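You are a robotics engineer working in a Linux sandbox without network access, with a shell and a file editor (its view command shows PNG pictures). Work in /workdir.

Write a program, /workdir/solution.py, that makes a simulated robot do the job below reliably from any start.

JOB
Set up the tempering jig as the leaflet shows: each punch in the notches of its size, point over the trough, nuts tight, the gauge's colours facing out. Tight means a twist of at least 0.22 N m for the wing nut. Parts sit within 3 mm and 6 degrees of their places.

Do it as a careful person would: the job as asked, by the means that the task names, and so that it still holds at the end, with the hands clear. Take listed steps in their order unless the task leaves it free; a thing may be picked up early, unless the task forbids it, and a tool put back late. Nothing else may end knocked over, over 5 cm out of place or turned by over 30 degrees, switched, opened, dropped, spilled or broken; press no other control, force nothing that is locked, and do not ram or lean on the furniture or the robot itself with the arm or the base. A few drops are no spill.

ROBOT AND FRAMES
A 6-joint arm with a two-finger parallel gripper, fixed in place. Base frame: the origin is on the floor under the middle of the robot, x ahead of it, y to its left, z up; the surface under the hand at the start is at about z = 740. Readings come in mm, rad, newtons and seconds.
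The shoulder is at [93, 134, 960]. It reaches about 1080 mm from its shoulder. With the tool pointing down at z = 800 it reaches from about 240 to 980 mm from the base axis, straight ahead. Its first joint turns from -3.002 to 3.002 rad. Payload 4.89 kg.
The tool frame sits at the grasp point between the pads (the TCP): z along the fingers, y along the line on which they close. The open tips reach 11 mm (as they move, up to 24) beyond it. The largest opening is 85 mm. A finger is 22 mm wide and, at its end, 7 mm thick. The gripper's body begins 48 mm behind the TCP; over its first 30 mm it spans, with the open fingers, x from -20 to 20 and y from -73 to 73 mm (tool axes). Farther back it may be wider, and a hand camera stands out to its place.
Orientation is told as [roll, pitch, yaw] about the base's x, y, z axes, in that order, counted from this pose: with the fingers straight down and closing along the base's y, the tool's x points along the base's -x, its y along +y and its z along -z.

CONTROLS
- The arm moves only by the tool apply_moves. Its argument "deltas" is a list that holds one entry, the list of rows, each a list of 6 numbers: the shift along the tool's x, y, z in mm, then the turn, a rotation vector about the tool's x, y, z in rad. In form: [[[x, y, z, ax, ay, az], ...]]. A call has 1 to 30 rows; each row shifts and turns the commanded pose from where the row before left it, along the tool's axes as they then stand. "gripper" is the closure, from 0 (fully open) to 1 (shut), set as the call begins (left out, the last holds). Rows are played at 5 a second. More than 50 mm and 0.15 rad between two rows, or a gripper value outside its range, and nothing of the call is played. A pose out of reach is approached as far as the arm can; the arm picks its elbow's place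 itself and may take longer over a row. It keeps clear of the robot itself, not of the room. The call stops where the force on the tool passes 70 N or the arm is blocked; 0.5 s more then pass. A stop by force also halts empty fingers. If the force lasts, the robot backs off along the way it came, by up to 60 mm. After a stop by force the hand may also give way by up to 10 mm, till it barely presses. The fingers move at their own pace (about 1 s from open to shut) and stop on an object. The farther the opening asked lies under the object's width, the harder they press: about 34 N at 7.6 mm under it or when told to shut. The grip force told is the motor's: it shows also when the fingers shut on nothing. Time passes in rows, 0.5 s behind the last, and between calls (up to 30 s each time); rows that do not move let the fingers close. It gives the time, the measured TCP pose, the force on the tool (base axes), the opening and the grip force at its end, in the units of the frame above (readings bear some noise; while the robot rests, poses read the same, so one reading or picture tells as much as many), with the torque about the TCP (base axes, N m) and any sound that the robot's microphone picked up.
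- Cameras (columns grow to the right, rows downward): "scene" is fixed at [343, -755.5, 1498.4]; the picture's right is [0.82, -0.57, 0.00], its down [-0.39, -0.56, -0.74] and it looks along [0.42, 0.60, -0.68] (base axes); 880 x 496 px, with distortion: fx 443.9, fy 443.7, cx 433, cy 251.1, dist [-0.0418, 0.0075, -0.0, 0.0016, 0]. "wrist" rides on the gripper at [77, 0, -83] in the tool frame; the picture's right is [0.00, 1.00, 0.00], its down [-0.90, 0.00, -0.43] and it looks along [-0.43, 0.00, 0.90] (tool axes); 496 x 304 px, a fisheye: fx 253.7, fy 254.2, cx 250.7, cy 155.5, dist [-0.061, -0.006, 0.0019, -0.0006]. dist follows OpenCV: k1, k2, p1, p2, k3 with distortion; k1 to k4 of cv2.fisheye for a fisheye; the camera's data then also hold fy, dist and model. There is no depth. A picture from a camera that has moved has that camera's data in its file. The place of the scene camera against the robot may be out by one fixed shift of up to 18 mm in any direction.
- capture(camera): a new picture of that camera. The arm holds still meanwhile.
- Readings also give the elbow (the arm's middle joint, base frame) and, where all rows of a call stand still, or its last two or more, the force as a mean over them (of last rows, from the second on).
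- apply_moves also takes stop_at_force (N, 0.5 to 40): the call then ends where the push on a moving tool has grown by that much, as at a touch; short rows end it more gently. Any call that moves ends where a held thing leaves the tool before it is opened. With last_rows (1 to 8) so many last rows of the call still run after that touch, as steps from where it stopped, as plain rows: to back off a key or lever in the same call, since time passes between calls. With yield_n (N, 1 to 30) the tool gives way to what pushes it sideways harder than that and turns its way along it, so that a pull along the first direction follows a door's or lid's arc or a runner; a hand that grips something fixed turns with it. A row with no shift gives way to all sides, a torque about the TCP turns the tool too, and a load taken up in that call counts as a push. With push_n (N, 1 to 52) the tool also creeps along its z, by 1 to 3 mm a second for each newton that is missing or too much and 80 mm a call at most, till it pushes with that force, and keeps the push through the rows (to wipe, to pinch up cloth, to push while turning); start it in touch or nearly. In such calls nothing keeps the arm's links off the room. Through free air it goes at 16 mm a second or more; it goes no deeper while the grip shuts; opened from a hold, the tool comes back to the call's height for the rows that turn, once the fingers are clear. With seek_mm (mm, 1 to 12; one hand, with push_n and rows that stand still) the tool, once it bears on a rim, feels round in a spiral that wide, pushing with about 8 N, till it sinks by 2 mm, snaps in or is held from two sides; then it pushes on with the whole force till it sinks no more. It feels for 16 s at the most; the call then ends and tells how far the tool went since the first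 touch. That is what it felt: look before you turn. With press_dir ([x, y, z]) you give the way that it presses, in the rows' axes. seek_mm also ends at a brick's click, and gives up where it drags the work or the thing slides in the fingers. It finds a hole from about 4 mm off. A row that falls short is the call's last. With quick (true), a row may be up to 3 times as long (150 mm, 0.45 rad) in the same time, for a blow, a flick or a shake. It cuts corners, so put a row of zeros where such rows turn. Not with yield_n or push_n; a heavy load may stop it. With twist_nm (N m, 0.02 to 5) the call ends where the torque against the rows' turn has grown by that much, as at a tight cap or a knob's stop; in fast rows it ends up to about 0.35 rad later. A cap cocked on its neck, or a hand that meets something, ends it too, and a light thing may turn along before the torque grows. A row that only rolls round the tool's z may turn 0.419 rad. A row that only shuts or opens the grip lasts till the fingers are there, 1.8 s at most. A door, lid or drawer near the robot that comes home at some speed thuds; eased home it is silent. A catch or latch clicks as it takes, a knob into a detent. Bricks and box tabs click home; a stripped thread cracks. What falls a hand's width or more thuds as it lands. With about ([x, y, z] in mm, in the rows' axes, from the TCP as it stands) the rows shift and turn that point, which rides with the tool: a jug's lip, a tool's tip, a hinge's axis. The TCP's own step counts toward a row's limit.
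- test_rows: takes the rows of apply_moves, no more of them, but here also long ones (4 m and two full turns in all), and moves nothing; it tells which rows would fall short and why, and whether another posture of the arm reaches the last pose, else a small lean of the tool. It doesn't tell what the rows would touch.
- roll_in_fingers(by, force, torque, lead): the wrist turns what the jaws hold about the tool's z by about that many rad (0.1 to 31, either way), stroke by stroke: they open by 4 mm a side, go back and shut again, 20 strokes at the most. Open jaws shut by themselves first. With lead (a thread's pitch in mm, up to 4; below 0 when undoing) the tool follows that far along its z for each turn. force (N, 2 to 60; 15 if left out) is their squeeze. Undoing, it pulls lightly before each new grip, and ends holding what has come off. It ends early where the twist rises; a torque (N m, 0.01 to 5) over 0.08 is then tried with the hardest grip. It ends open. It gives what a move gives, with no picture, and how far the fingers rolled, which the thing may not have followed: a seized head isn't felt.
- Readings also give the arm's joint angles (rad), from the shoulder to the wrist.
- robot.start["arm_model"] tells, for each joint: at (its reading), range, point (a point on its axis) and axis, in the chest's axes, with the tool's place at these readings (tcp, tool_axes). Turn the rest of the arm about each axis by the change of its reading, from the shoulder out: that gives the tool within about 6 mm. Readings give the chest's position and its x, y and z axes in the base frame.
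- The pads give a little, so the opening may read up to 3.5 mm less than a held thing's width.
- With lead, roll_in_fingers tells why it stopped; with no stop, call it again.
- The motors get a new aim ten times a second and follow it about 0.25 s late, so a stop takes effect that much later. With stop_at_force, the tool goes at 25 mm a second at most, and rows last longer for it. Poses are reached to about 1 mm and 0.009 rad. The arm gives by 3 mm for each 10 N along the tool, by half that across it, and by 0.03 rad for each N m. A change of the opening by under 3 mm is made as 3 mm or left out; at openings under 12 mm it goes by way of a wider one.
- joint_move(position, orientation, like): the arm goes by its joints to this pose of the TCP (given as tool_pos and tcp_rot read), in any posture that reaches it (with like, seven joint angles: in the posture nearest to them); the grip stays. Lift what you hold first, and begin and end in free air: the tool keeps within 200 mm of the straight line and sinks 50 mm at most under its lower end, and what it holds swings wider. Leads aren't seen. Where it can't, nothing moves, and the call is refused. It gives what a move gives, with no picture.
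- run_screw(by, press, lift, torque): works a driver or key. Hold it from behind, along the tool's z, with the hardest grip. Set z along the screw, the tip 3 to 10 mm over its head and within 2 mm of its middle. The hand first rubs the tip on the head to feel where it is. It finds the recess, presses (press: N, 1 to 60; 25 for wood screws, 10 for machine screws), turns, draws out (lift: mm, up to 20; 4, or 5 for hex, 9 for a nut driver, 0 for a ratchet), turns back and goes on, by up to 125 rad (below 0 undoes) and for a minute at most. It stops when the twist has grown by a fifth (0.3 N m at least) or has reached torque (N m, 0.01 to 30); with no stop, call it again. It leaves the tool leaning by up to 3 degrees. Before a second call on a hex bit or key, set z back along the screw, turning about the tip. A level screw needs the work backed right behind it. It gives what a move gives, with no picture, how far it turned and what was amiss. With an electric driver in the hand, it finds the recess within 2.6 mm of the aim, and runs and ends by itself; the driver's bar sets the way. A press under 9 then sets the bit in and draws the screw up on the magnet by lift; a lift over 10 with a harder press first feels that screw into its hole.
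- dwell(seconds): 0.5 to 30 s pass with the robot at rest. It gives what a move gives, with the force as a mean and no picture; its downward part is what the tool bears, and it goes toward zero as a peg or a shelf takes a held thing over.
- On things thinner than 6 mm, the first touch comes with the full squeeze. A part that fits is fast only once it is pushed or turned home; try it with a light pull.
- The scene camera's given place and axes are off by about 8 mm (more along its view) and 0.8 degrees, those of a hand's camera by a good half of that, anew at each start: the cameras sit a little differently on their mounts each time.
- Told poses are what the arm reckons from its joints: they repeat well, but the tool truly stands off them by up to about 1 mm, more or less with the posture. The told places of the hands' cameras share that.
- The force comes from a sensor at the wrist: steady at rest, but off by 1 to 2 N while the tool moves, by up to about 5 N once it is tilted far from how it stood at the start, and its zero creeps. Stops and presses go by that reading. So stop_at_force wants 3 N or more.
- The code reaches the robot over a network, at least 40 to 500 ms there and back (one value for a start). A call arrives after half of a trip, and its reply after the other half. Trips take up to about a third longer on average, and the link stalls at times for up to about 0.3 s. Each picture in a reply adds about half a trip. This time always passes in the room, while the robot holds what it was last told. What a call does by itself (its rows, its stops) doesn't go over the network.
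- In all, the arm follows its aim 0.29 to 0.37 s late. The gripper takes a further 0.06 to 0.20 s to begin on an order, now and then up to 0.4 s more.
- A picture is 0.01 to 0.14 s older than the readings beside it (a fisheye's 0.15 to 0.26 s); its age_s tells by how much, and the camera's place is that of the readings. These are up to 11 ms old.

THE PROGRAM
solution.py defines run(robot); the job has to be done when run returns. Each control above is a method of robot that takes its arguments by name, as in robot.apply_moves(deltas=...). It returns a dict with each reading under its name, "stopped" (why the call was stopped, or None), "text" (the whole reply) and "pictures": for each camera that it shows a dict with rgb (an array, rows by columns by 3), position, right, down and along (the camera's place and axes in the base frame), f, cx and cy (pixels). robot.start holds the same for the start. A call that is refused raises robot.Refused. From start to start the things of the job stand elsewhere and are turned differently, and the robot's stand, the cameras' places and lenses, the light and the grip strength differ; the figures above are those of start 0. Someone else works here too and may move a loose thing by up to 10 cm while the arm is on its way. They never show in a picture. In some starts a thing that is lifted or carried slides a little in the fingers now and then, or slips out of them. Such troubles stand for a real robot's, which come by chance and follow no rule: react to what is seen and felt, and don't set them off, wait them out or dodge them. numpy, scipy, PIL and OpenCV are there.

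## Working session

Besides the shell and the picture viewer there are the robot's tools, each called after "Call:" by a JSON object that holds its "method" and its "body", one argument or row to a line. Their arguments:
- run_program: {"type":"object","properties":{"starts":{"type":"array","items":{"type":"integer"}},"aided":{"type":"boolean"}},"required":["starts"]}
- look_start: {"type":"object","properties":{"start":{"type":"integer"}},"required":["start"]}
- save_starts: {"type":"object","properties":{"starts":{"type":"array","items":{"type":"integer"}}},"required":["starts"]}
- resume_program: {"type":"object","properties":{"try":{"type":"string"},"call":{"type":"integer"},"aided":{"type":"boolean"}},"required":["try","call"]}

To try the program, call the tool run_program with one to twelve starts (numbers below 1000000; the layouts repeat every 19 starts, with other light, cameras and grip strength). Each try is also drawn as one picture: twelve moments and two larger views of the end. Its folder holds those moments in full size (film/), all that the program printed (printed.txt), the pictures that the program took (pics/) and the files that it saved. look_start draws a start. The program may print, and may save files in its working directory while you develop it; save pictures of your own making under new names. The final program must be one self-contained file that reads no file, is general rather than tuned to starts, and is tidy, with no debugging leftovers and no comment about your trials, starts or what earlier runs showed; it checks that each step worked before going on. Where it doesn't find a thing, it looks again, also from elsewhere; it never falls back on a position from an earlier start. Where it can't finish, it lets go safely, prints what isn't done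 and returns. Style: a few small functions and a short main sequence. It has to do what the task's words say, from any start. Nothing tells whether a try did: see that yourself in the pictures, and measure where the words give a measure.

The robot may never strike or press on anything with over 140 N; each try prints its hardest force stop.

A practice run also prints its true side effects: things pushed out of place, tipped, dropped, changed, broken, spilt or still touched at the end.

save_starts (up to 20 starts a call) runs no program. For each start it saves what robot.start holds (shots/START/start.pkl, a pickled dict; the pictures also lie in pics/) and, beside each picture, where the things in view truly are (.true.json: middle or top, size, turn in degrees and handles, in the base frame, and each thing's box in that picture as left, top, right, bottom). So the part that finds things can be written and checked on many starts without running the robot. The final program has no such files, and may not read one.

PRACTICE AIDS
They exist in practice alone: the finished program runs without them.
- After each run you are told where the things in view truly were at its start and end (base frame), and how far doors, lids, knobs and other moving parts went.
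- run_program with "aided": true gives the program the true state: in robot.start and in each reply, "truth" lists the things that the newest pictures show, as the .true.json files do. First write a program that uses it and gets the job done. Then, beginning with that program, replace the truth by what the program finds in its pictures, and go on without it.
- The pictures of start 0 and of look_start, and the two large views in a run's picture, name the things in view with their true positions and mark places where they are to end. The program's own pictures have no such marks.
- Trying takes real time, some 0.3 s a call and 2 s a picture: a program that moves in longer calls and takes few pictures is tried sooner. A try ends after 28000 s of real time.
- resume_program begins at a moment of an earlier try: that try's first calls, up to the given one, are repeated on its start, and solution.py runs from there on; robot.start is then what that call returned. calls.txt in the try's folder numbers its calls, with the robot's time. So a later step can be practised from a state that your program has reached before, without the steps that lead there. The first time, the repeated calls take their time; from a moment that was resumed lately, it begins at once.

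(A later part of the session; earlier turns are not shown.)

View /workdir/tmp/a.png

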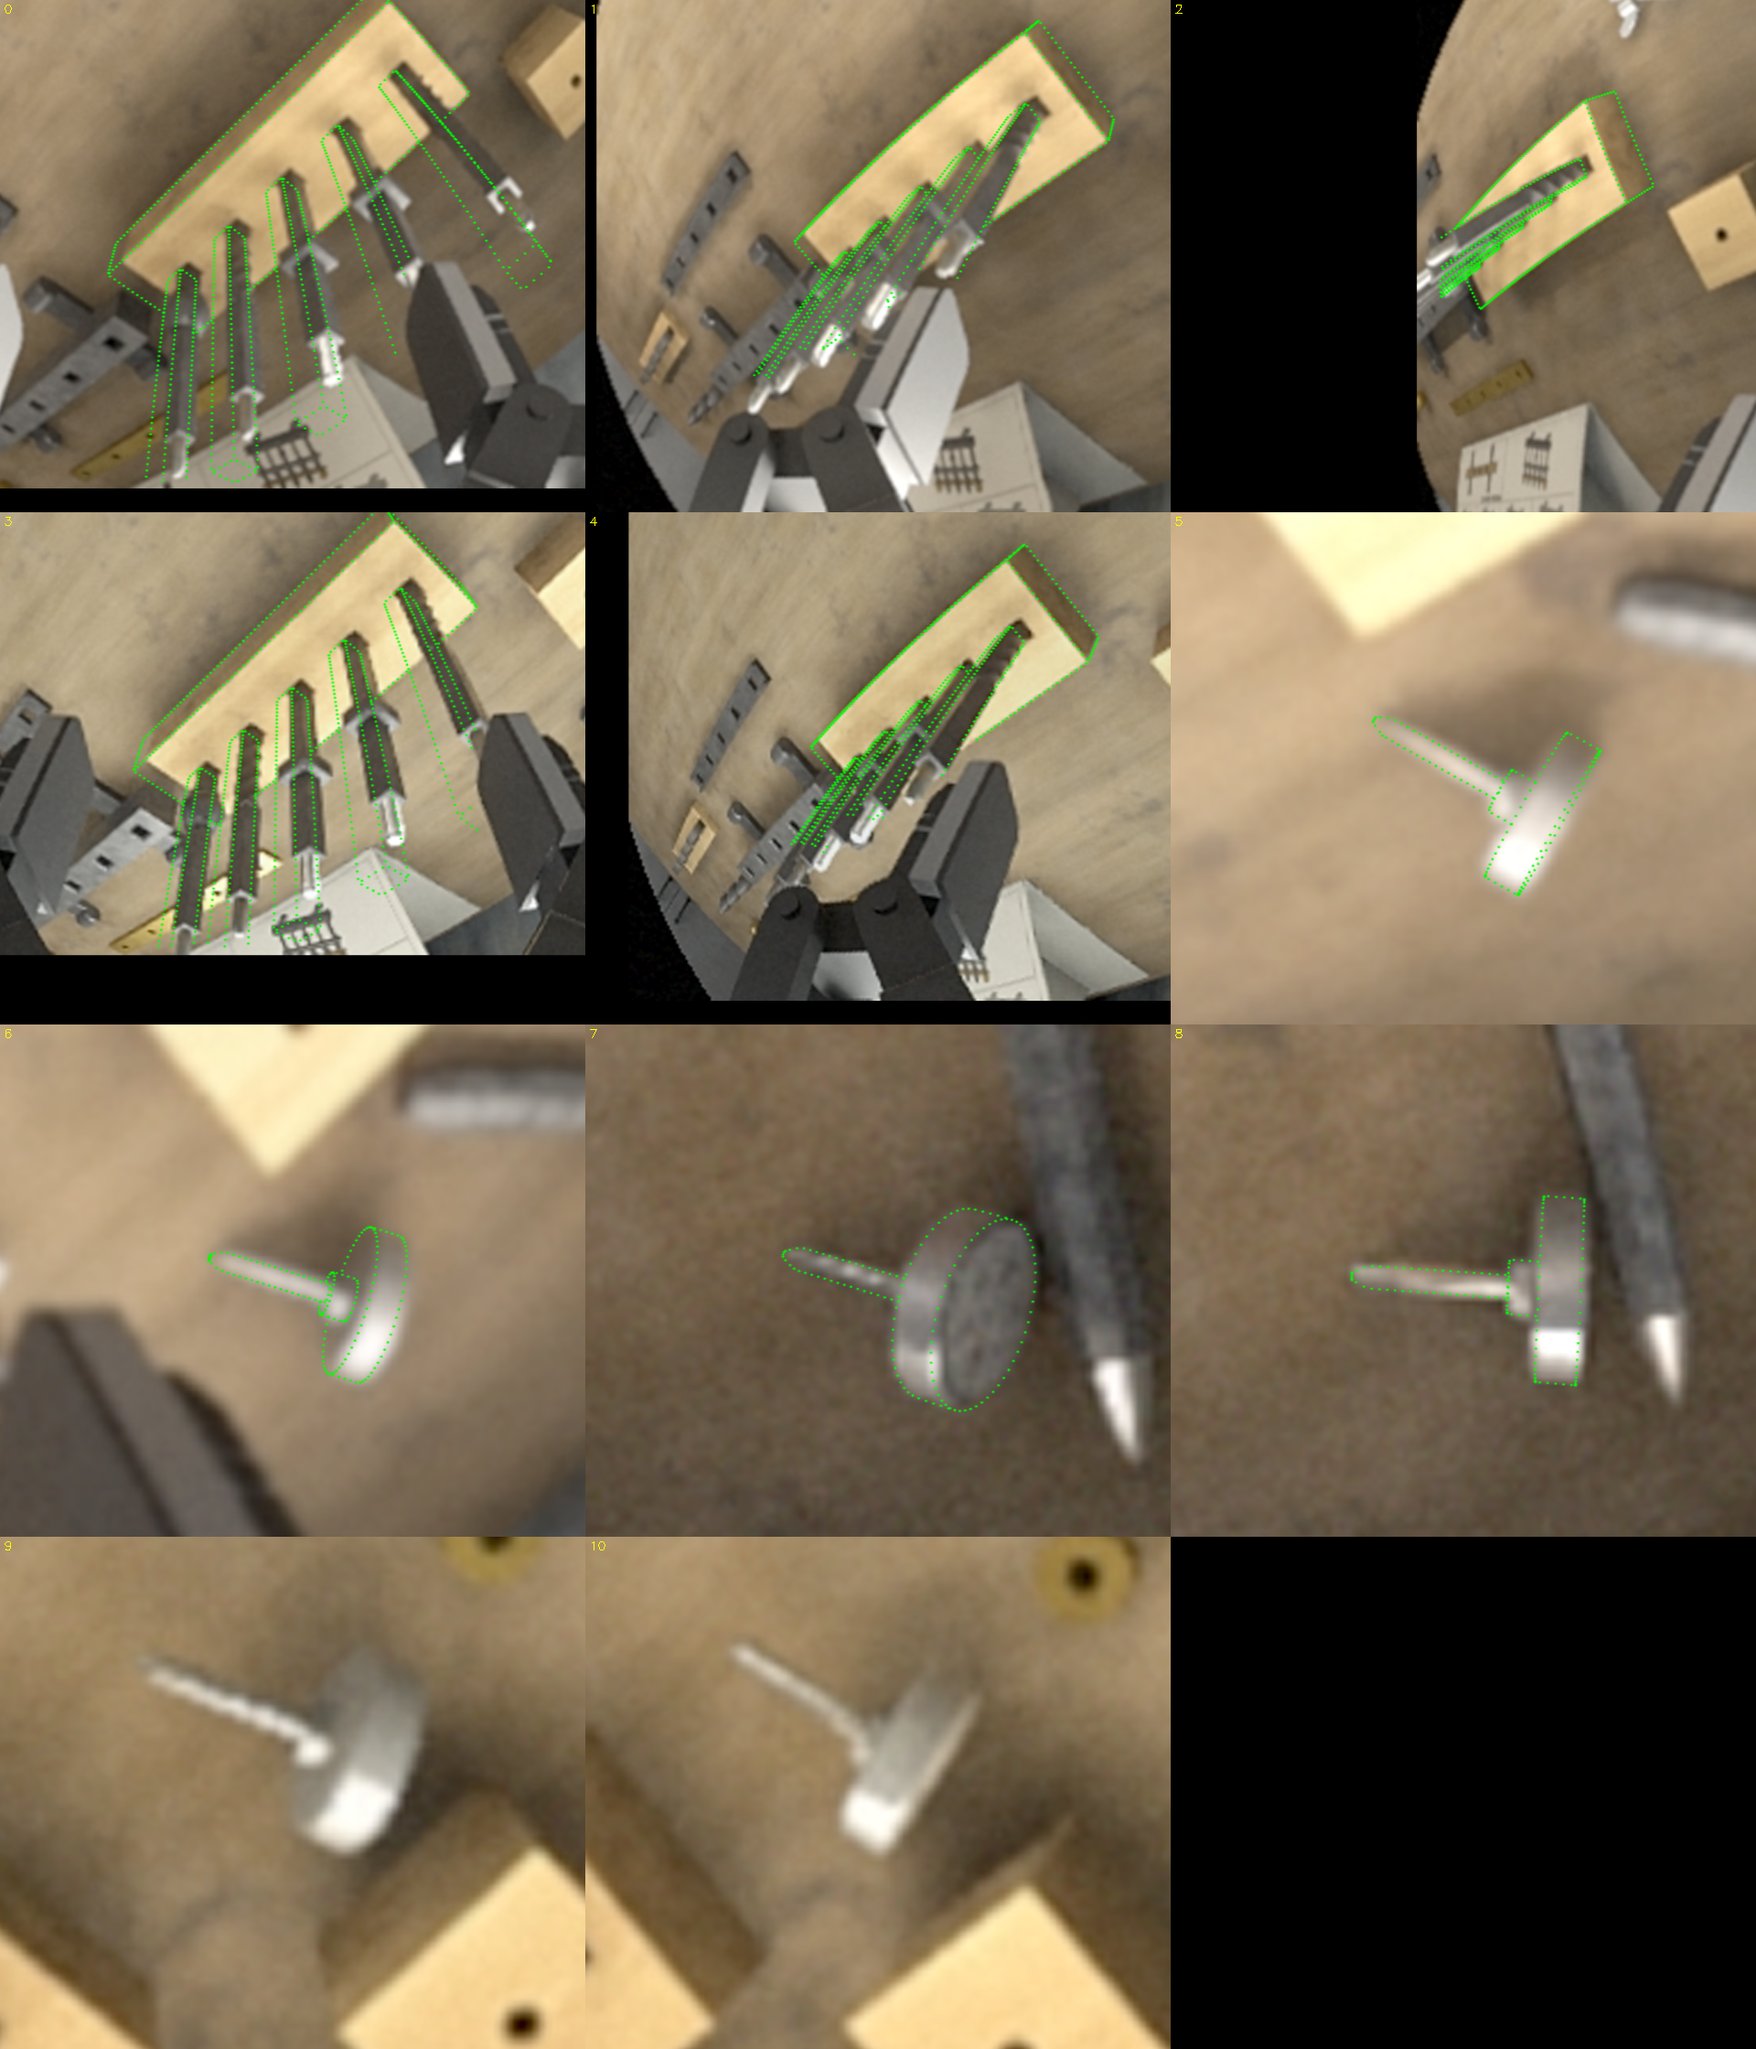

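```bash
cd /workdir; ls; wc -l src/*.py
```

```text
ba.py
build.py
dev
devlib.py
dv.py
fitjig.py
fitparts.py
geo.py
lib.py
montage.py
ortho.py
pfit.py
pics
runs
shots
show.py
solution.py
src
start0
t1.py
t2.py
t3.py
t4.py
t5.py
t6.py
tmp
vis0.py
   76 src/a_geometry.py
   87 src/b_arm.py
  108 src/c_shapes.py
  136 src/d_parts.py
  148 src/e_camera.py
  164 src/f_finding.py
  719 total
```

```bash
cd /workdir; cat src/a_geometry.py src/b_arm.py src/c_shapes.py
```

```text
"""Sets up the tempering jig in the order of its leaflet.

Parts are found and measured by fitting edge models to wrist camera pictures. Lengths are in mm, angles in rad,
and a pose is a 4 x 4 matrix in the base frame.
"""
import itertools
from dataclasses import dataclass, field

import cv2
import numpy as np
from scipy import ndimage
from scipy.spatial.transform import Rotation

PI = np.pi
X, Y, Z = np.eye(3)


class Trouble(Exception):
    """A step did not work."""


# ---------------------------------------------------------------- geometry

def unit(v):
    return v / np.maximum(np.linalg.norm(v, axis=-1, keepdims=True), 1e-9)


def wrap(angle):
    return (angle + PI) % (2 * PI) - PI


def frame(axes, origin):
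    pose = np.eye(4)
    pose[:3, :3], pose[:3, 3] = axes, origin
    return pose


def shift(x=0.0, y=0.0, z=0.0):
    return frame(np.eye(3), (x, y, z))


def turn(vector):
    return frame(cv2.Rodrigues(np.asarray(vector, float))[0], 0)


def inverse(pose):
    return frame(pose[:3, :3].T, -pose[:3, :3].T @ pose[:3, 3])


def apply(pose, points):
    return points @ pose[:3, :3].T + pose[:3, 3]


def nudge(change):
    """The pose made of a shift and a rotation vector."""
    return frame(turn(change[3:])[:3, :3], change[:3])


def difference(start, end):
    """Shift and rotation vector from one pose to another, in the axes of the first."""
    step = inverse(start) @ end
    return np.r_[step[:3, 3], Rotation.from_matrix(step[:3, :3]).as_rotvec()]


def raised(pose, height):
    return shift(z=height) @ pose


def heading(vector):
    return np.arctan2(vector[1], vector[0])


def swing(start, end):
    """The smallest rotation vector that takes one direction to another."""
    axis = np.cross(start, end)
    return unit(axis) * np.arctan2(np.linalg.norm(axis), start @ end)


# ---------------------------------------------------------------- arm

DOWN = np.diag([-1.0, 1.0, -1.0, 1.0])
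SHOULDER = np.array([60.0, 0.0, 960.0])
UPPER_ARM, FOREARM, WRIST_SIDE, WRIST_LINK, HAND_LENGTH = 425.0, 392.0, 134.0, 100.0, 242.0
ROLL_LIMIT = 2.9


def tool_pose(position, yaw, lean=(0, 0, 0)):
    return shift(*position) @ turn(lean) @ turn(yaw * Z) @ DOWN


def posture(pose):
    """Wrist roll, spare reach, and the places of elbow and wrist joints for a tool pose; None if out of reach."""
    along = pose[:3, 2]
    hand = pose[:3, 3] - HAND_LENGTH * along
    radius = np.hypot(*(hand - SHOULDER)[:2])
    if radius < 220:
        return None
    pan = heading(hand - SHOULDER) - np.arcsin(WRIST_SIDE / radius)
    ahead, side = np.array([np.cos(pan), np.sin(pan), 0]), np.array([-np.sin(pan), np.cos(pan), 0])
    link = unit(np.cross(along, side))
    wrist = hand - WRIST_LINK * link
    out, up = (wrist - SHOULDER) @ ahead, wrist[2] - SHOULDER[2]
    span = np.hypot(out, up)
    spare = UPPER_ARM + FOREARM - span
    roll = np.arctan2(link @ pose[:3, 1], -link @ pose[:3, 0])
    if spare < 3 or out < 170 or abs(roll) > ROLL_LIMIT or abs(along @ side) > 0.85:
        return None
    rise = np.arctan2(up, out) + np.arccos((span ** 2 + UPPER_ARM ** 2 - FOREARM ** 2) / (2 * span * UPPER_ARM))
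    elbow = SHOULDER + 7 * side + UPPER_ARM * (np.cos(rise) * ahead + np.sin(rise) * Z)
    return dict(pan=pan, roll=roll, spare=spare, side=side, link=link, elbow=elbow, wrist=wrist, hand=hand)


def lean_and_yaw(pose):
    """The tool's lean from the vertical, and its yaw counted so that the wrist does not wind past its stop."""
    lean = swing(-Z, pose[:3, 2])
    yaw = heading((turn(-lean) @ pose @ DOWN)[:3, 0])
    hand = pose[:3, 3] - HAND_LENGTH * pose[:3, 2] - SHOULDER
    pan = heading(hand) - np.arcsin(min(1.0, WRIST_SIDE / np.hypot(*hand[:2])))
    link = np.cross(pose[:3, 2], [-np.sin(pan), np.cos(pan), 0])
    wound = pan - np.arctan2(link @ pose[:3, 1], -link @ pose[:3, 0])
    return lean, wound + wrap(yaw - wound)


def line(start, end, step=45.0):
    """Poses on the straight way from one tool pose to another, without the first."""
    (lean0, yaw0), (lean1, yaw1) = lean_and_yaw(start), lean_and_yaw(end)
    way = end[:3, 3] - start[:3, 3]
    count = int(max(np.linalg.norm(way) / step, (abs(yaw1 - yaw0) + np.linalg.norm(lean1 - lean0)) / 0.14)) + 1
    return [tool_pose(start[:3, 3] + f * way, yaw0 + f * (yaw1 - yaw0), lean0 + f * (lean1 - lean0))
            for f in np.arange(1, count + 1) / count]


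class Arm:
    """Moves the tool and keeps the newest readings."""

    def __init__(self, robot):
        self.robot = robot
        self.note(robot.start)

    def note(self, reply):
        self.reply = reply
        self.pose = frame(Rotation.from_euler('xyz', reply['tcp_rot']).as_matrix(), reply['tool_pos']) @ DOWN
        self.width = reply['gripper_width']
        self.force = np.array(reply.get('mean force', reply['wrist_force']), float)

    def play(self, rows, opening=None, **options):
        """Plays rows of tool steps; tells whether they all ran."""
        if opening is not None:
            options['gripper'] = float(np.clip(1 - opening / 85, 0, 1))
        rows = [[float(value) for value in row] for row in rows]
        for first in range(0, len(rows), 30):
            self.note(self.robot.apply_moves(deltas=[rows[first:first + 30]], **options))
            if self.reply['stopped']:
                return False
        return True

    def follow(self, poses, step=45.0, rest=1, **options):
        """Goes through the poses on straight lines."""
        way = [self.pose]
        for pose in poses:
            way += line(way[-1], pose, step)
        rows = [difference(a, b) for a, b in zip(way, way[1:])]
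        return self.play(rows + [np.zeros(6)] * rest, **options)


# ---------------------------------------------------------------- shapes

def ring(radius, z, sides=20, x=0.0, y=0.0):
    angles = (np.arange(sides) + 0.5) * 2 * PI / sides
    return np.c_[x + radius * np.cos(angles), y + radius * np.sin(angles), np.full(sides, float(z))]


def rectangle(xs, ys, z):
    return np.array([(xs[i], ys[j], z) for i, j in ((0, 0), (1, 0), (1, 1), (0, 1))], float)


def box(xs, ys, zs):
    return np.array([rectangle(xs, ys, z) for z in zs])


def lathe(profile, sides=20, x=0.0, y=0.0):
    return np.array([ring(radius, z, sides, x, y) for radius, z in profile])


def prism(outline, half_width):
    return np.array([[(x, y, z) for x, z in outline] for y in (-half_width, half_width)], float)


def span(half, middle=0.0):
    return middle - half, middle + half


def faces_and_edges(solid):
    """Planes of a convex stack of rings, and its edges as two ends and the normals of the two faces that meet."""
    nxt, middle = np.roll(solid, -1, 1), solid.mean((0, 1))
    sides = unit(np.cross(nxt[1:] - solid[:-1], solid[1:] - nxt[:-1]))
    sides *= np.sign(((solid[:-1] - middle) * sides).sum(2, keepdims=True))
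    caps = [unit(np.cross(solid[k], nxt[k]).sum(0)) for k in (0, -1)]
    caps = [cap * np.sign(cap @ (solid[k, 0] - middle)) for cap, k in zip(caps, (0, -1))]
    normals = np.concatenate([0 * sides[:1] + caps[0], sides, 0 * sides[:1] + caps[1]])
    around = np.stack([solid, nxt, normals[:-1], normals[1:]], 2)
    along = np.stack([solid[:-1], solid[1:], sides, np.roll(sides, 1, 1)], 2)
    planes, points = np.r_[sides.reshape(-1, 3), caps], np.r_[solid[:-1].reshape(-1, 3), solid[[0, -1], 0]]
    return np.c_[planes, (planes * points).sum(1)], np.r_[around.reshape(-1, 4, 3), along.reshape(-1, 4, 3)]


class Shape:
    """Convex solids with points along their edges. Rims are outlines of holes, each with its face's normal."""

    def __init__(self, solids, rims=(), step=2.5):
        self.solids = solids
        self.corners = np.concatenate([solid.reshape(-1, 3) for solid in solids])
        self.middle = (self.corners.min(0) + self.corners.max(0)) / 2
        self.radius = np.linalg.norm(self.corners - self.middle, axis=1).max()
        planes, edges = zip(*map(faces_and_edges, solids))
        self.planes, self.first = np.concatenate(planes), np.cumsum([0] + [len(p) for p in planes[:-1]])
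        rims = [np.stack([rim, np.roll(rim, -1, 0), 0 * rim + normal, 0 * rim - normal], 1) for rim, normal in rims]
        edges = np.concatenate(list(edges) + rims)
        counts = np.maximum(1, np.round(np.linalg.norm(edges[:, 1] - edges[:, 0], axis=1) / step)).astype(int)
        start, end, left, right = np.repeat(edges, counts, 0).transpose(1, 0, 2)
        points = start + np.concatenate([(np.arange(n) + 0.5) / n for n in counts])[:, None] * (end - start)
        across = 0.3 * (left - right)
        seam = (self.holds(points + across) | self.holds(points - across)) & (abs((left * right).sum(1)) < 0.3)
        keep = ~seam | self.holds(points + 0.3 * (left + right))
        self.points, self.tangents, self.left, self.right = points[keep], unit(end - start)[keep], left[keep], right[keep]
        self.sharp = (self.left * self.right).sum(1) < 0.8

    def depth(self, points):
        """How far points lie inside the shape; below zero outside."""
        return -np.maximum.reduceat(points @ self.planes[:, :3].T - self.planes[:, 3], self.first, 1).min(1)

    def holds(self, points):
        return self.depth(points) > 0

    def hides(self, points, eye):
        slope = unit(eye - points) @ self.planes[:, :3].T
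        cut = (self.planes[:, 3] - 0.25 - points @ self.planes[:, :3].T) / np.where(abs(slope) < 1e-9, 1e-9, slope)
        enter = np.maximum.reduceat(np.where(slope <= -1e-9, cut, -1e9), self.first, 1)
        leave = np.minimum.reduceat(np.where(slope > -1e-9, cut, 1e9), self.first, 1)
        return ((enter < leave) & (leave > 0)).any(1)

    def facing(self, eye):
        """Indices of the points on outlines and creases that face the eye, and which of them are on outlines."""
        left, right = (((eye - self.points) * normals).sum(1) > 0 for normals in (self.left, self.right))
        index = np.flatnonzero((left != right) | (left & right & self.sharp))
        return index, (left != right)[index]


def hand_boxes(opening):
    """Middles and half sizes of boxes round the fingers, their links, the body and the camera, in tool axes."""
    side, tip = opening / 2, tip_length(opening)
    limits = [((-20, 20), (-50, 50), (-82, -48)), ((-40, 40), (-42, 42), (-205, -78)),
              ((38, 102), (-20, 20), (-137, -78)), ((-57, -35), (-20, 20), (-137, -83))]
    for sign in (-1, 1):
        limits += [(xs, sorted(sign * np.array(ys)), zs) for xs, ys, zs in (
            ((-11, 11), (side, side + 7.5), (tip - 39, tip)),
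            ((-7.5, 7.5), (side + 7, side + 12), (tip - 39, tip - 9)),
            ((-19.5, 19.5), (side + 1, side + 15), (-60, tip - 37)),
            ((-14, 14), (side + 12, side + 33), (-60, tip - 41)),
            ((-14, 14), (30, 62 + 0.13 * opening), (-82, tip - 60)))]
    limits = np.array(limits, float)
    return limits.mean(2), np.diff(limits)[..., 0] / 2


def tip_length(opening):
    """How far the finger tips reach past the TCP."""
    return np.sqrt(57.15 ** 2 - (opening / 2 - 4.9) ** 2) - 32.6


def box_corners(middles, halves):
    return middles[:, None] + halves[:, None] * np.array(list(itertools.product((-1, 1), repeat=3)))
```

```bash
cd /workdir; cat src/d_parts.py src/e_camera.py
```

```text
# ---------------------------------------------------------------- the jig and its parts
# The jig's origin lies on the table under the plate's middle, x towards its back wall.

TABLE, PLATE = 740.0, 10.0
STUD_X, STUD_Y, STUD_TOP, PIN_X, PIN_Y, PIN_TOP, POST_TOP = 30.0, 135.0, 89.0, 71.8, 131.0, 75.0, 54.3
TROUGH_X, STEEL_X, COPPER_X, GAUGE_X, WALL_X = -42.0, 13.0, 57.0, -87.0, 87.8
COMB_TOP, PUNCH_TOP = 45.0, 52.5
PUNCHES = {'small punch': (16, 120, 95), 'medium punch': (19, 125, 57), 'large punch': (22, 130, 19)}


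def jig_shape():
    solids = [box(span(99.2), span(149.3), (0, PLATE)), box((WALL_X, WALL_X + 3.9), span(114.2), (PLATE, 50.3))]
    pockets = ((TROUGH_X, 28.0, 110.8, 12.0, 15.3, 3.2), (STEEL_X, 5.9, 115.3, 11.5, 26.0, 4.0),
               (COPPER_X, 10.4, 115.3, 11.5, 34.1, 4.1), (GAUGE_X, 6.7, 60.6, 7.9, 19.4, 3.6))
    for side in (-1, 1):
        for x, half, end, leg, top, wall in pockets:
            solids.append(box(span(half + wall, x), (side * end, side * (end + wall)), (PLATE, top)))
            solids += [box((x + s * half, x + s * (half + wall)), (side * (end - leg), side * end), (PLATE, top))
                       for s in (-1, 1)]
        solids += [lathe([(3.9, PLATE), (3.9, STUD_TOP - 1.2), (2.9, STUD_TOP + 0.3)], 14, STUD_X, side * STUD_Y),
                   lathe([(7.7, PLATE), (7.7, POST_TOP)], 14, PIN_X, side * PIN_Y),
                   lathe([(3.4, POST_TOP), (3.4, PIN_TOP - 4), (1.9, PIN_TOP)], 12, PIN_X, side * PIN_Y)]
    return Shape(solids, step=4)


def comb_shape(width, height):
    notches = sorted((side * place, size) for size, _, place in PUNCHES.values() for side in (-1, 1))
    solids, start = [], [(-115, height), (-115, 0)]
    for place, size in notches:
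        left, right = span(size / 2 + 0.85, place)
        solids.append(prism(start + [(left, 0), (left, height - 4.3), (left - 1.6, height)], width / 2))
        solids.append(box((left, right), span(width / 2), (0, height - size + PUNCH_TOP - COMB_TOP)))
        start = [(right + 1.6, height), (right, height - 4.3), (right, 0)]
    return Shape(solids + [prism(start + [(115, 0), (115, height)], width / 2)], step=3.5)


def punch_shape(size, length):
    """The origin is the middle of the axis, and the point lies towards x."""
    radius, end = size / 2, length / 2
    shank = lathe([(0.65 * radius, -end), (1.082 * radius, 12 - end), (1.082 * radius, end - 38),
                   (0.97 * radius, end - 29)], 8)
    point = lathe([(0.94 * radius, end - 29), (0.63 * radius, end - 14.5), (0.5, end)], 10)
    return Shape([shank[..., [2, 0, 1]], point[..., [2, 0, 1]]], step=3)


def trough_shape():
    walls = [box(span(110), span(1.5, side * 25.5), (0, 16.5)) for side in (-1, 1)]
    ends = [box(span(1.5, side * 108.5), span(24), (0, 16.5)) for side in (-1, 1)]
    return Shape(walls + ends + [box(span(107), span(24), (0, 2))], step=4)


def tube_shape(radius, height):
    return Shape([lathe([(radius, 0), (radius, height)], 24)], [(ring(4.0, height, 12), Z), (ring(4.0, 0, 12), -Z)], 2)


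def bar_shape():
    return Shape([box(span(150), span(11), (0, 7)), box(span(24.3), span(5.3), (7, 21))],
                 [(ring(4.6, 7, 12, side * STUD_Y), Z) for side in (-1, 1)], 3.5)


def cover_shape():
    holes = [(ring(3.85, 12, 12, side * PIN_Y), Z) for side in (-1, 1)] + [(ring(3.1, 32, 12), Z)]
    return Shape([box(span(145), span(20), (0, 12)), lathe([(9.7, 12), (9.7, 32)])], holes, 3.5)


def nut_shape():
    """The bore lies along z and the wings along x."""
    wing = np.array([(7.3, 3), (19.5, 14.5), (19.5, 21.5), (13.2, 21.9), (7.3, 13.3)])
    return Shape([lathe([(7.8, 0), (7.8, 12.7)], 16)] + [prism(wing * (side, 1), 1.3) for side in (-1, 1)],
                 [(ring(3.8, 12.7, 12), Z), (ring(3.8, 0, 12), -Z)], 1.5)


def thermometer_shape():
    """The origin is the middle of the dial's face, and the stem lies towards z."""
    return Shape([lathe([(22.1, 0), (22.1, 10)], 28), lathe([(6.5, 10), (6.5, 18)], 12),
                  lathe([(2.75, 18), (2.75, 53), (1.0, 57)], 10)], step=2)


def rack_shape():
    return Shape([box(span(125), span(36), (0, 45))] + [box(span(7, x), span(7), (50, 220)) for x in
                                                        (-94, -47, 0, 47, 94)], step=6)


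GREY, RED, YELLOW, PALE = range(4)


@dataclass(eq=False)
class Kind:
    """A sort of thing. A rest is a way to lie on the table: a turn, how many yaws look alike (0 for all), and the
    height at which its outline shows best."""
    name: str
    count: int
    shape: Shape
    tint: int
    rests: list

    def resting(self, rest, x, y, yaw, table):
        pose = turn(yaw * Z) @ turn(self.rests[rest][0])
        return shift(x, y, table - apply(pose, self.shape.corners)[:, 2].min()) @ pose


UPRIGHT, ON_SIDE, STEM_DOWN = 0 * X, PI / 2 * X, (PI / 2 + np.arctan2(21.0, 47.0)) * X
JIG = Kind('jig', 1, jig_shape(), GREY, [(UPRIGHT, 1, 8)])
FIXTURES = [Kind('rack', 1, rack_shape(), PALE, [(UPRIGHT, 2, 40)]),
            Kind('block', 1, Shape([box(span(30), span(30), (0, 45))]), PALE, [(UPRIGHT, 4, 40)])]
KINDS = {kind.name: kind for kind in (
    Kind('trough', 1, trough_shape(), GREY, [(UPRIGHT, 2, 8)]),
    Kind('cover', 1, cover_shape(), PALE, [(UPRIGHT, 2, 8)]),
    Kind('bar', 1, bar_shape(), RED, [(UPRIGHT, 2, 8)]),
    Kind('copper comb', 1, comb_shape(20, 19), RED, [(UPRIGHT, 2, 8)]),
    Kind('brick', 1, Shape([box(span(115), span(10), (0, 16))], step=3.5), GREY, [(UPRIGHT, 2, 8)]),
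    Kind('steel comb', 1, comb_shape(11, 35), GREY, [(UPRIGHT, 2, 24)]),
    Kind('gauge', 1, Shape([box(span(60), span(6), (0, 27.5))]), GREY, [(UPRIGHT, 2, 24)]),
    *(Kind(name, 2, punch_shape(size, length), GREY, [(UPRIGHT, 1, 8)]) for name, (size, length, _) in PUNCHES.items()),
    Kind('thermometer', 1, thermometer_shape(), GREY, [(UPRIGHT, 0, 8), (STEM_DOWN, 1, 24)]),
    Kind('nut', 2, nut_shape(), GREY, [(UPRIGHT, 2, 8), (ON_SIDE, 1, 8)]),
    Kind('sleeve', 2, tube_shape(9, 43), GREY, [(UPRIGHT, 0, 40)]),
    Kind('collar', 2, tube_shape(11.5, 9), YELLOW, [(UPRIGHT, 0, 8)]))}


@dataclass(eq=False)
class Thing:
    kind: Kind
    pose: np.ndarray
    merit: float = 0.0
    placed: bool = False

    @property
    def model(self):
        return self.kind.shape, self.pose

    @property
    def middle(self):
        return apply(self.pose, self.kind.shape.middle)


# ---------------------------------------------------------------- camera and edge fitting

ON_TABLE = (8, 8, 0.01, 1e-4, 1e-4, 0.2)
COARSE = (7, 5, 3, 2, 2)
FINE = (4, 3, 2, 2, 2)


class Picture:
    """A wrist camera picture. All pictures of a run share one array that corrects the camera's told place."""

    def __init__(self, shot, tool, opening, mount):
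        left, _, right = np.linalg.svd(np.array([shot['right'], shot['down'], shot['along']], float).T)
        self.told, self.tool, self.mount = frame(left @ right, shot['position']), tool, mount
        self.scale, self.centre = np.array([shot['f'], shot['fy']]), np.array([shot['cx'], shot['cy']])
        self.lens = np.r_[shot['dist'][::-1], 1]
        self.rgb = shot['rgb']
        self.tones = cv2.GaussianBlur(np.sqrt(self.rgb.astype(np.float32) / 255), (0, 0), 0.6)
        self.usable = self.clear_of_hand(opening)
        self.cache = {}

    @property
    def pose(self):
        return self.told @ nudge(self.mount)

    def project(self, points):
        pose = self.pose
        local = (points - pose[:3, 3]) @ pose[:3, :3]
        off = np.hypot(local[..., 0], local[..., 1])
        angle = np.minimum(np.arctan2(off, local[..., 2]), 1.5)
        stretch = angle * np.polyval(self.lens, angle ** 2) / np.maximum(off, 1e-9)
        return local[..., :2] * stretch[..., None] * self.scale + self.centre

    def clear_of_hand(self, opening):
        usable = np.zeros(self.rgb.shape[:2], np.uint8)
        cv2.circle(usable, tuple(int(c) for c in self.centre), int(0.95 * self.scale[0]), 1, -1)
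        usable[:3] = usable[-3:] = usable[:, :3] = usable[:, -3:] = 0
        middles, halves = hand_boxes(opening)
        for corners in box_corners(middles[4:], halves[4:] + 1.0):
            outline = cv2.convexHull(self.project(apply(self.tool, corners)).astype(np.int32))
            cv2.fillConvexPoly(usable, outline, 0)
        return usable

    def sample(self, image, pixels, blend=cv2.INTER_LINEAR):
        pixels = np.atleast_3d(pixels.T).T.astype(np.float32) if pixels.ndim == 2 else pixels.astype(np.float32)
        return cv2.remap(image, pixels[..., 0], pixels[..., 1], blend)

    def shows(self, pixels):
        u, v = np.moveaxis(np.round(pixels).astype(int), -1, 0)
        return self.usable[np.clip(v, 0, self.usable.shape[0] - 1), np.clip(u, 0, self.usable.shape[1] - 1)] > 0


def unhidden(points, eye, others):
    """Which points no other (shape, pose) hides from the eye."""
    free, sight = np.ones(len(points), bool), unit(points - eye)
    for shape, pose in others:
        offset = apply(pose, shape.middle) - eye
        near = free & (offset @ offset - (sight @ offset) ** 2 < shape.radius ** 2)
        if near.any():
            back = inverse(pose)
            free[near] = ~shape.hides(apply(back, points[near]), apply(back, eye))
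    return free


def visible_edges(picture, shape, pose, others):
    """Indices of a shape's edge points that the picture shows, and which of them are on outlines."""
    eye = picture.pose[:3, 3]
    index, outline = shape.facing(apply(inverse(pose), eye))
    points = apply(pose, shape.points[index])
    keep = picture.shows(picture.project(points))
    keep[keep] = unhidden(points[keep], eye, [(shape, pose), *others])
    return index[keep], outline[keep]


def match_edges(picture, shape, pose, index, reach):
    """Seeks a picture edge across each model edge. Gives the points, their pixels per mm, offsets and strengths."""
    points, tangents = apply(pose, shape.points[index]), shape.tangents[index] @ pose[:3, :3].T
    sideways = unit(np.cross(points - picture.pose[:3, 3], tangents))
    pixels, ahead, aside = picture.project(np.stack([points, points + 0.5 * tangents, points + sideways]))
    along = unit(ahead - pixels)
    across = along @ np.array([[0.0, 1.0], [-1.0, 0.0]])
    steps = np.arange(-reach - 1, reach + 1.01, 0.5)
    scan = pixels[:, None] + steps[:, None] * across[:, None]
    profile = sum(picture.sample(picture.tones, scan + k * along[:, None], cv2.INTER_CUBIC) for k in (-1.2, 0, 1.2)) / 3
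    slope = np.linalg.norm(profile[:, 2:] - profile[:, :-2], axis=2)
    peak = (slope[:, 1:-1] >= slope[:, 2:]) & (slope[:, 1:-1] > slope[:, :-2]) & picture.shows(scan[:, 2:-2])
    merit = peak * np.sqrt(np.minimum(slope[:, 1:-1], 0.08)) * np.exp(-2 * (steps[2:-2] / reach) ** 2)
    best, rows = merit.argmax(1), np.arange(len(points))
    before, top, after = slope[rows, best], slope[rows, best + 1], slope[rows, best + 2]
    offsets = steps[best + 2] + 0.25 * np.clip((before - after) / np.minimum(before - 2 * top + after, -1e-6), -2, 2)
    strength = np.clip((top - 0.012) / 0.03, 0, 1) * (merit.max(1) > 0)
    return points, sideways * ((aside - pixels) * across).sum(1, keepdims=True), offsets, strength


def motion_rows(points, gains, pose):
    """How far edge points move in the picture for a shift and a turn in the axes of a pose."""
    return np.c_[gains @ pose[:3, :3], np.cross(points - pose[:3, 3], gains) @ pose[:3, :3]]


def robust_step(rows, offsets, strength, reach, spread, moved):
    """A least squares step that discounts stray matches and keeps the whole change within the prior spread."""
    step, prior = np.zeros(len(spread)), 1 / np.square(spread)
    for _ in range(6):
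        weights = strength / (1 + (4 * (rows @ step - offsets) / reach) ** 2) / reach ** 2
        step = np.linalg.solve(rows.T @ (rows * weights[:, None]) + np.diag(prior),
                               rows.T @ (weights * offsets) - prior * moved)
    return step


def fit(shape, pose, pictures, spread=ON_TABLE, reaches=FINE, others=(), axes=None):
    """Moves a shape onto its edges in the pictures. Gives its pose and the share of its outline that is there."""
    axes = np.eye(3) if axes is None else axes
    moved, support = np.zeros(6), 0.0
    for count, reach in enumerate(reaches):
        if count % 2 == 0:
            seen = [(picture, *visible_edges(picture, shape, pose, others)) for picture in pictures]
            seen = [view for view in seen if len(view[1])]
        if sum(len(index) for _, index, _ in seen) < 10:
            return pose, 0.0
        matches = [match_edges(picture, shape, pose, index, reach) for picture, index, _ in seen]
        points, gains, offsets, strength = map(np.concatenate, zip(*matches))
        pivot = frame(axes, apply(pose, shape.middle))
        rows = motion_rows(points, gains, pivot)
        step = robust_step(rows, offsets, strength, reach, spread, moved)
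        moved += step
        pose = pivot @ nudge(step) @ inverse(pivot) @ pose
        weights = np.where(np.concatenate([outline for _, _, outline in seen]), 1.0, 0.3)
        support = np.average(strength * np.exp(-(rows @ step - offsets) ** 2), weights=weights)
    return pose, support


def calibrate(shape, pose, pictures, others=()):
    """Fits the camera's mount along with a fixed shape seen from all round. Gives the shape's pose."""
    mount, moved = pictures[0].mount, np.zeros(12)
    spread = np.array([8, 8, 8, 0.015, 0.015, 0.015, 10, 10, 2, 0.002, 0.002, 0.05])
    for reach in (10, 8, 6, 6, 4, 4, 3, 3, 2, 2):
        blocks = []
        for picture in pictures:
            index, _ = visible_edges(picture, shape, pose, others)
            points, gains, offsets, strength = match_edges(picture, shape, pose, index, reach)
            blocks.append((np.c_[-motion_rows(points, gains, picture.pose), motion_rows(points, gains, pose)],
                           offsets, strength))
        step = robust_step(*map(np.concatenate, zip(*blocks)), reach, spread, moved)
        moved += step
        mount += step[:6]
        pose = pose @ nudge(step[6:])
    return pose
```

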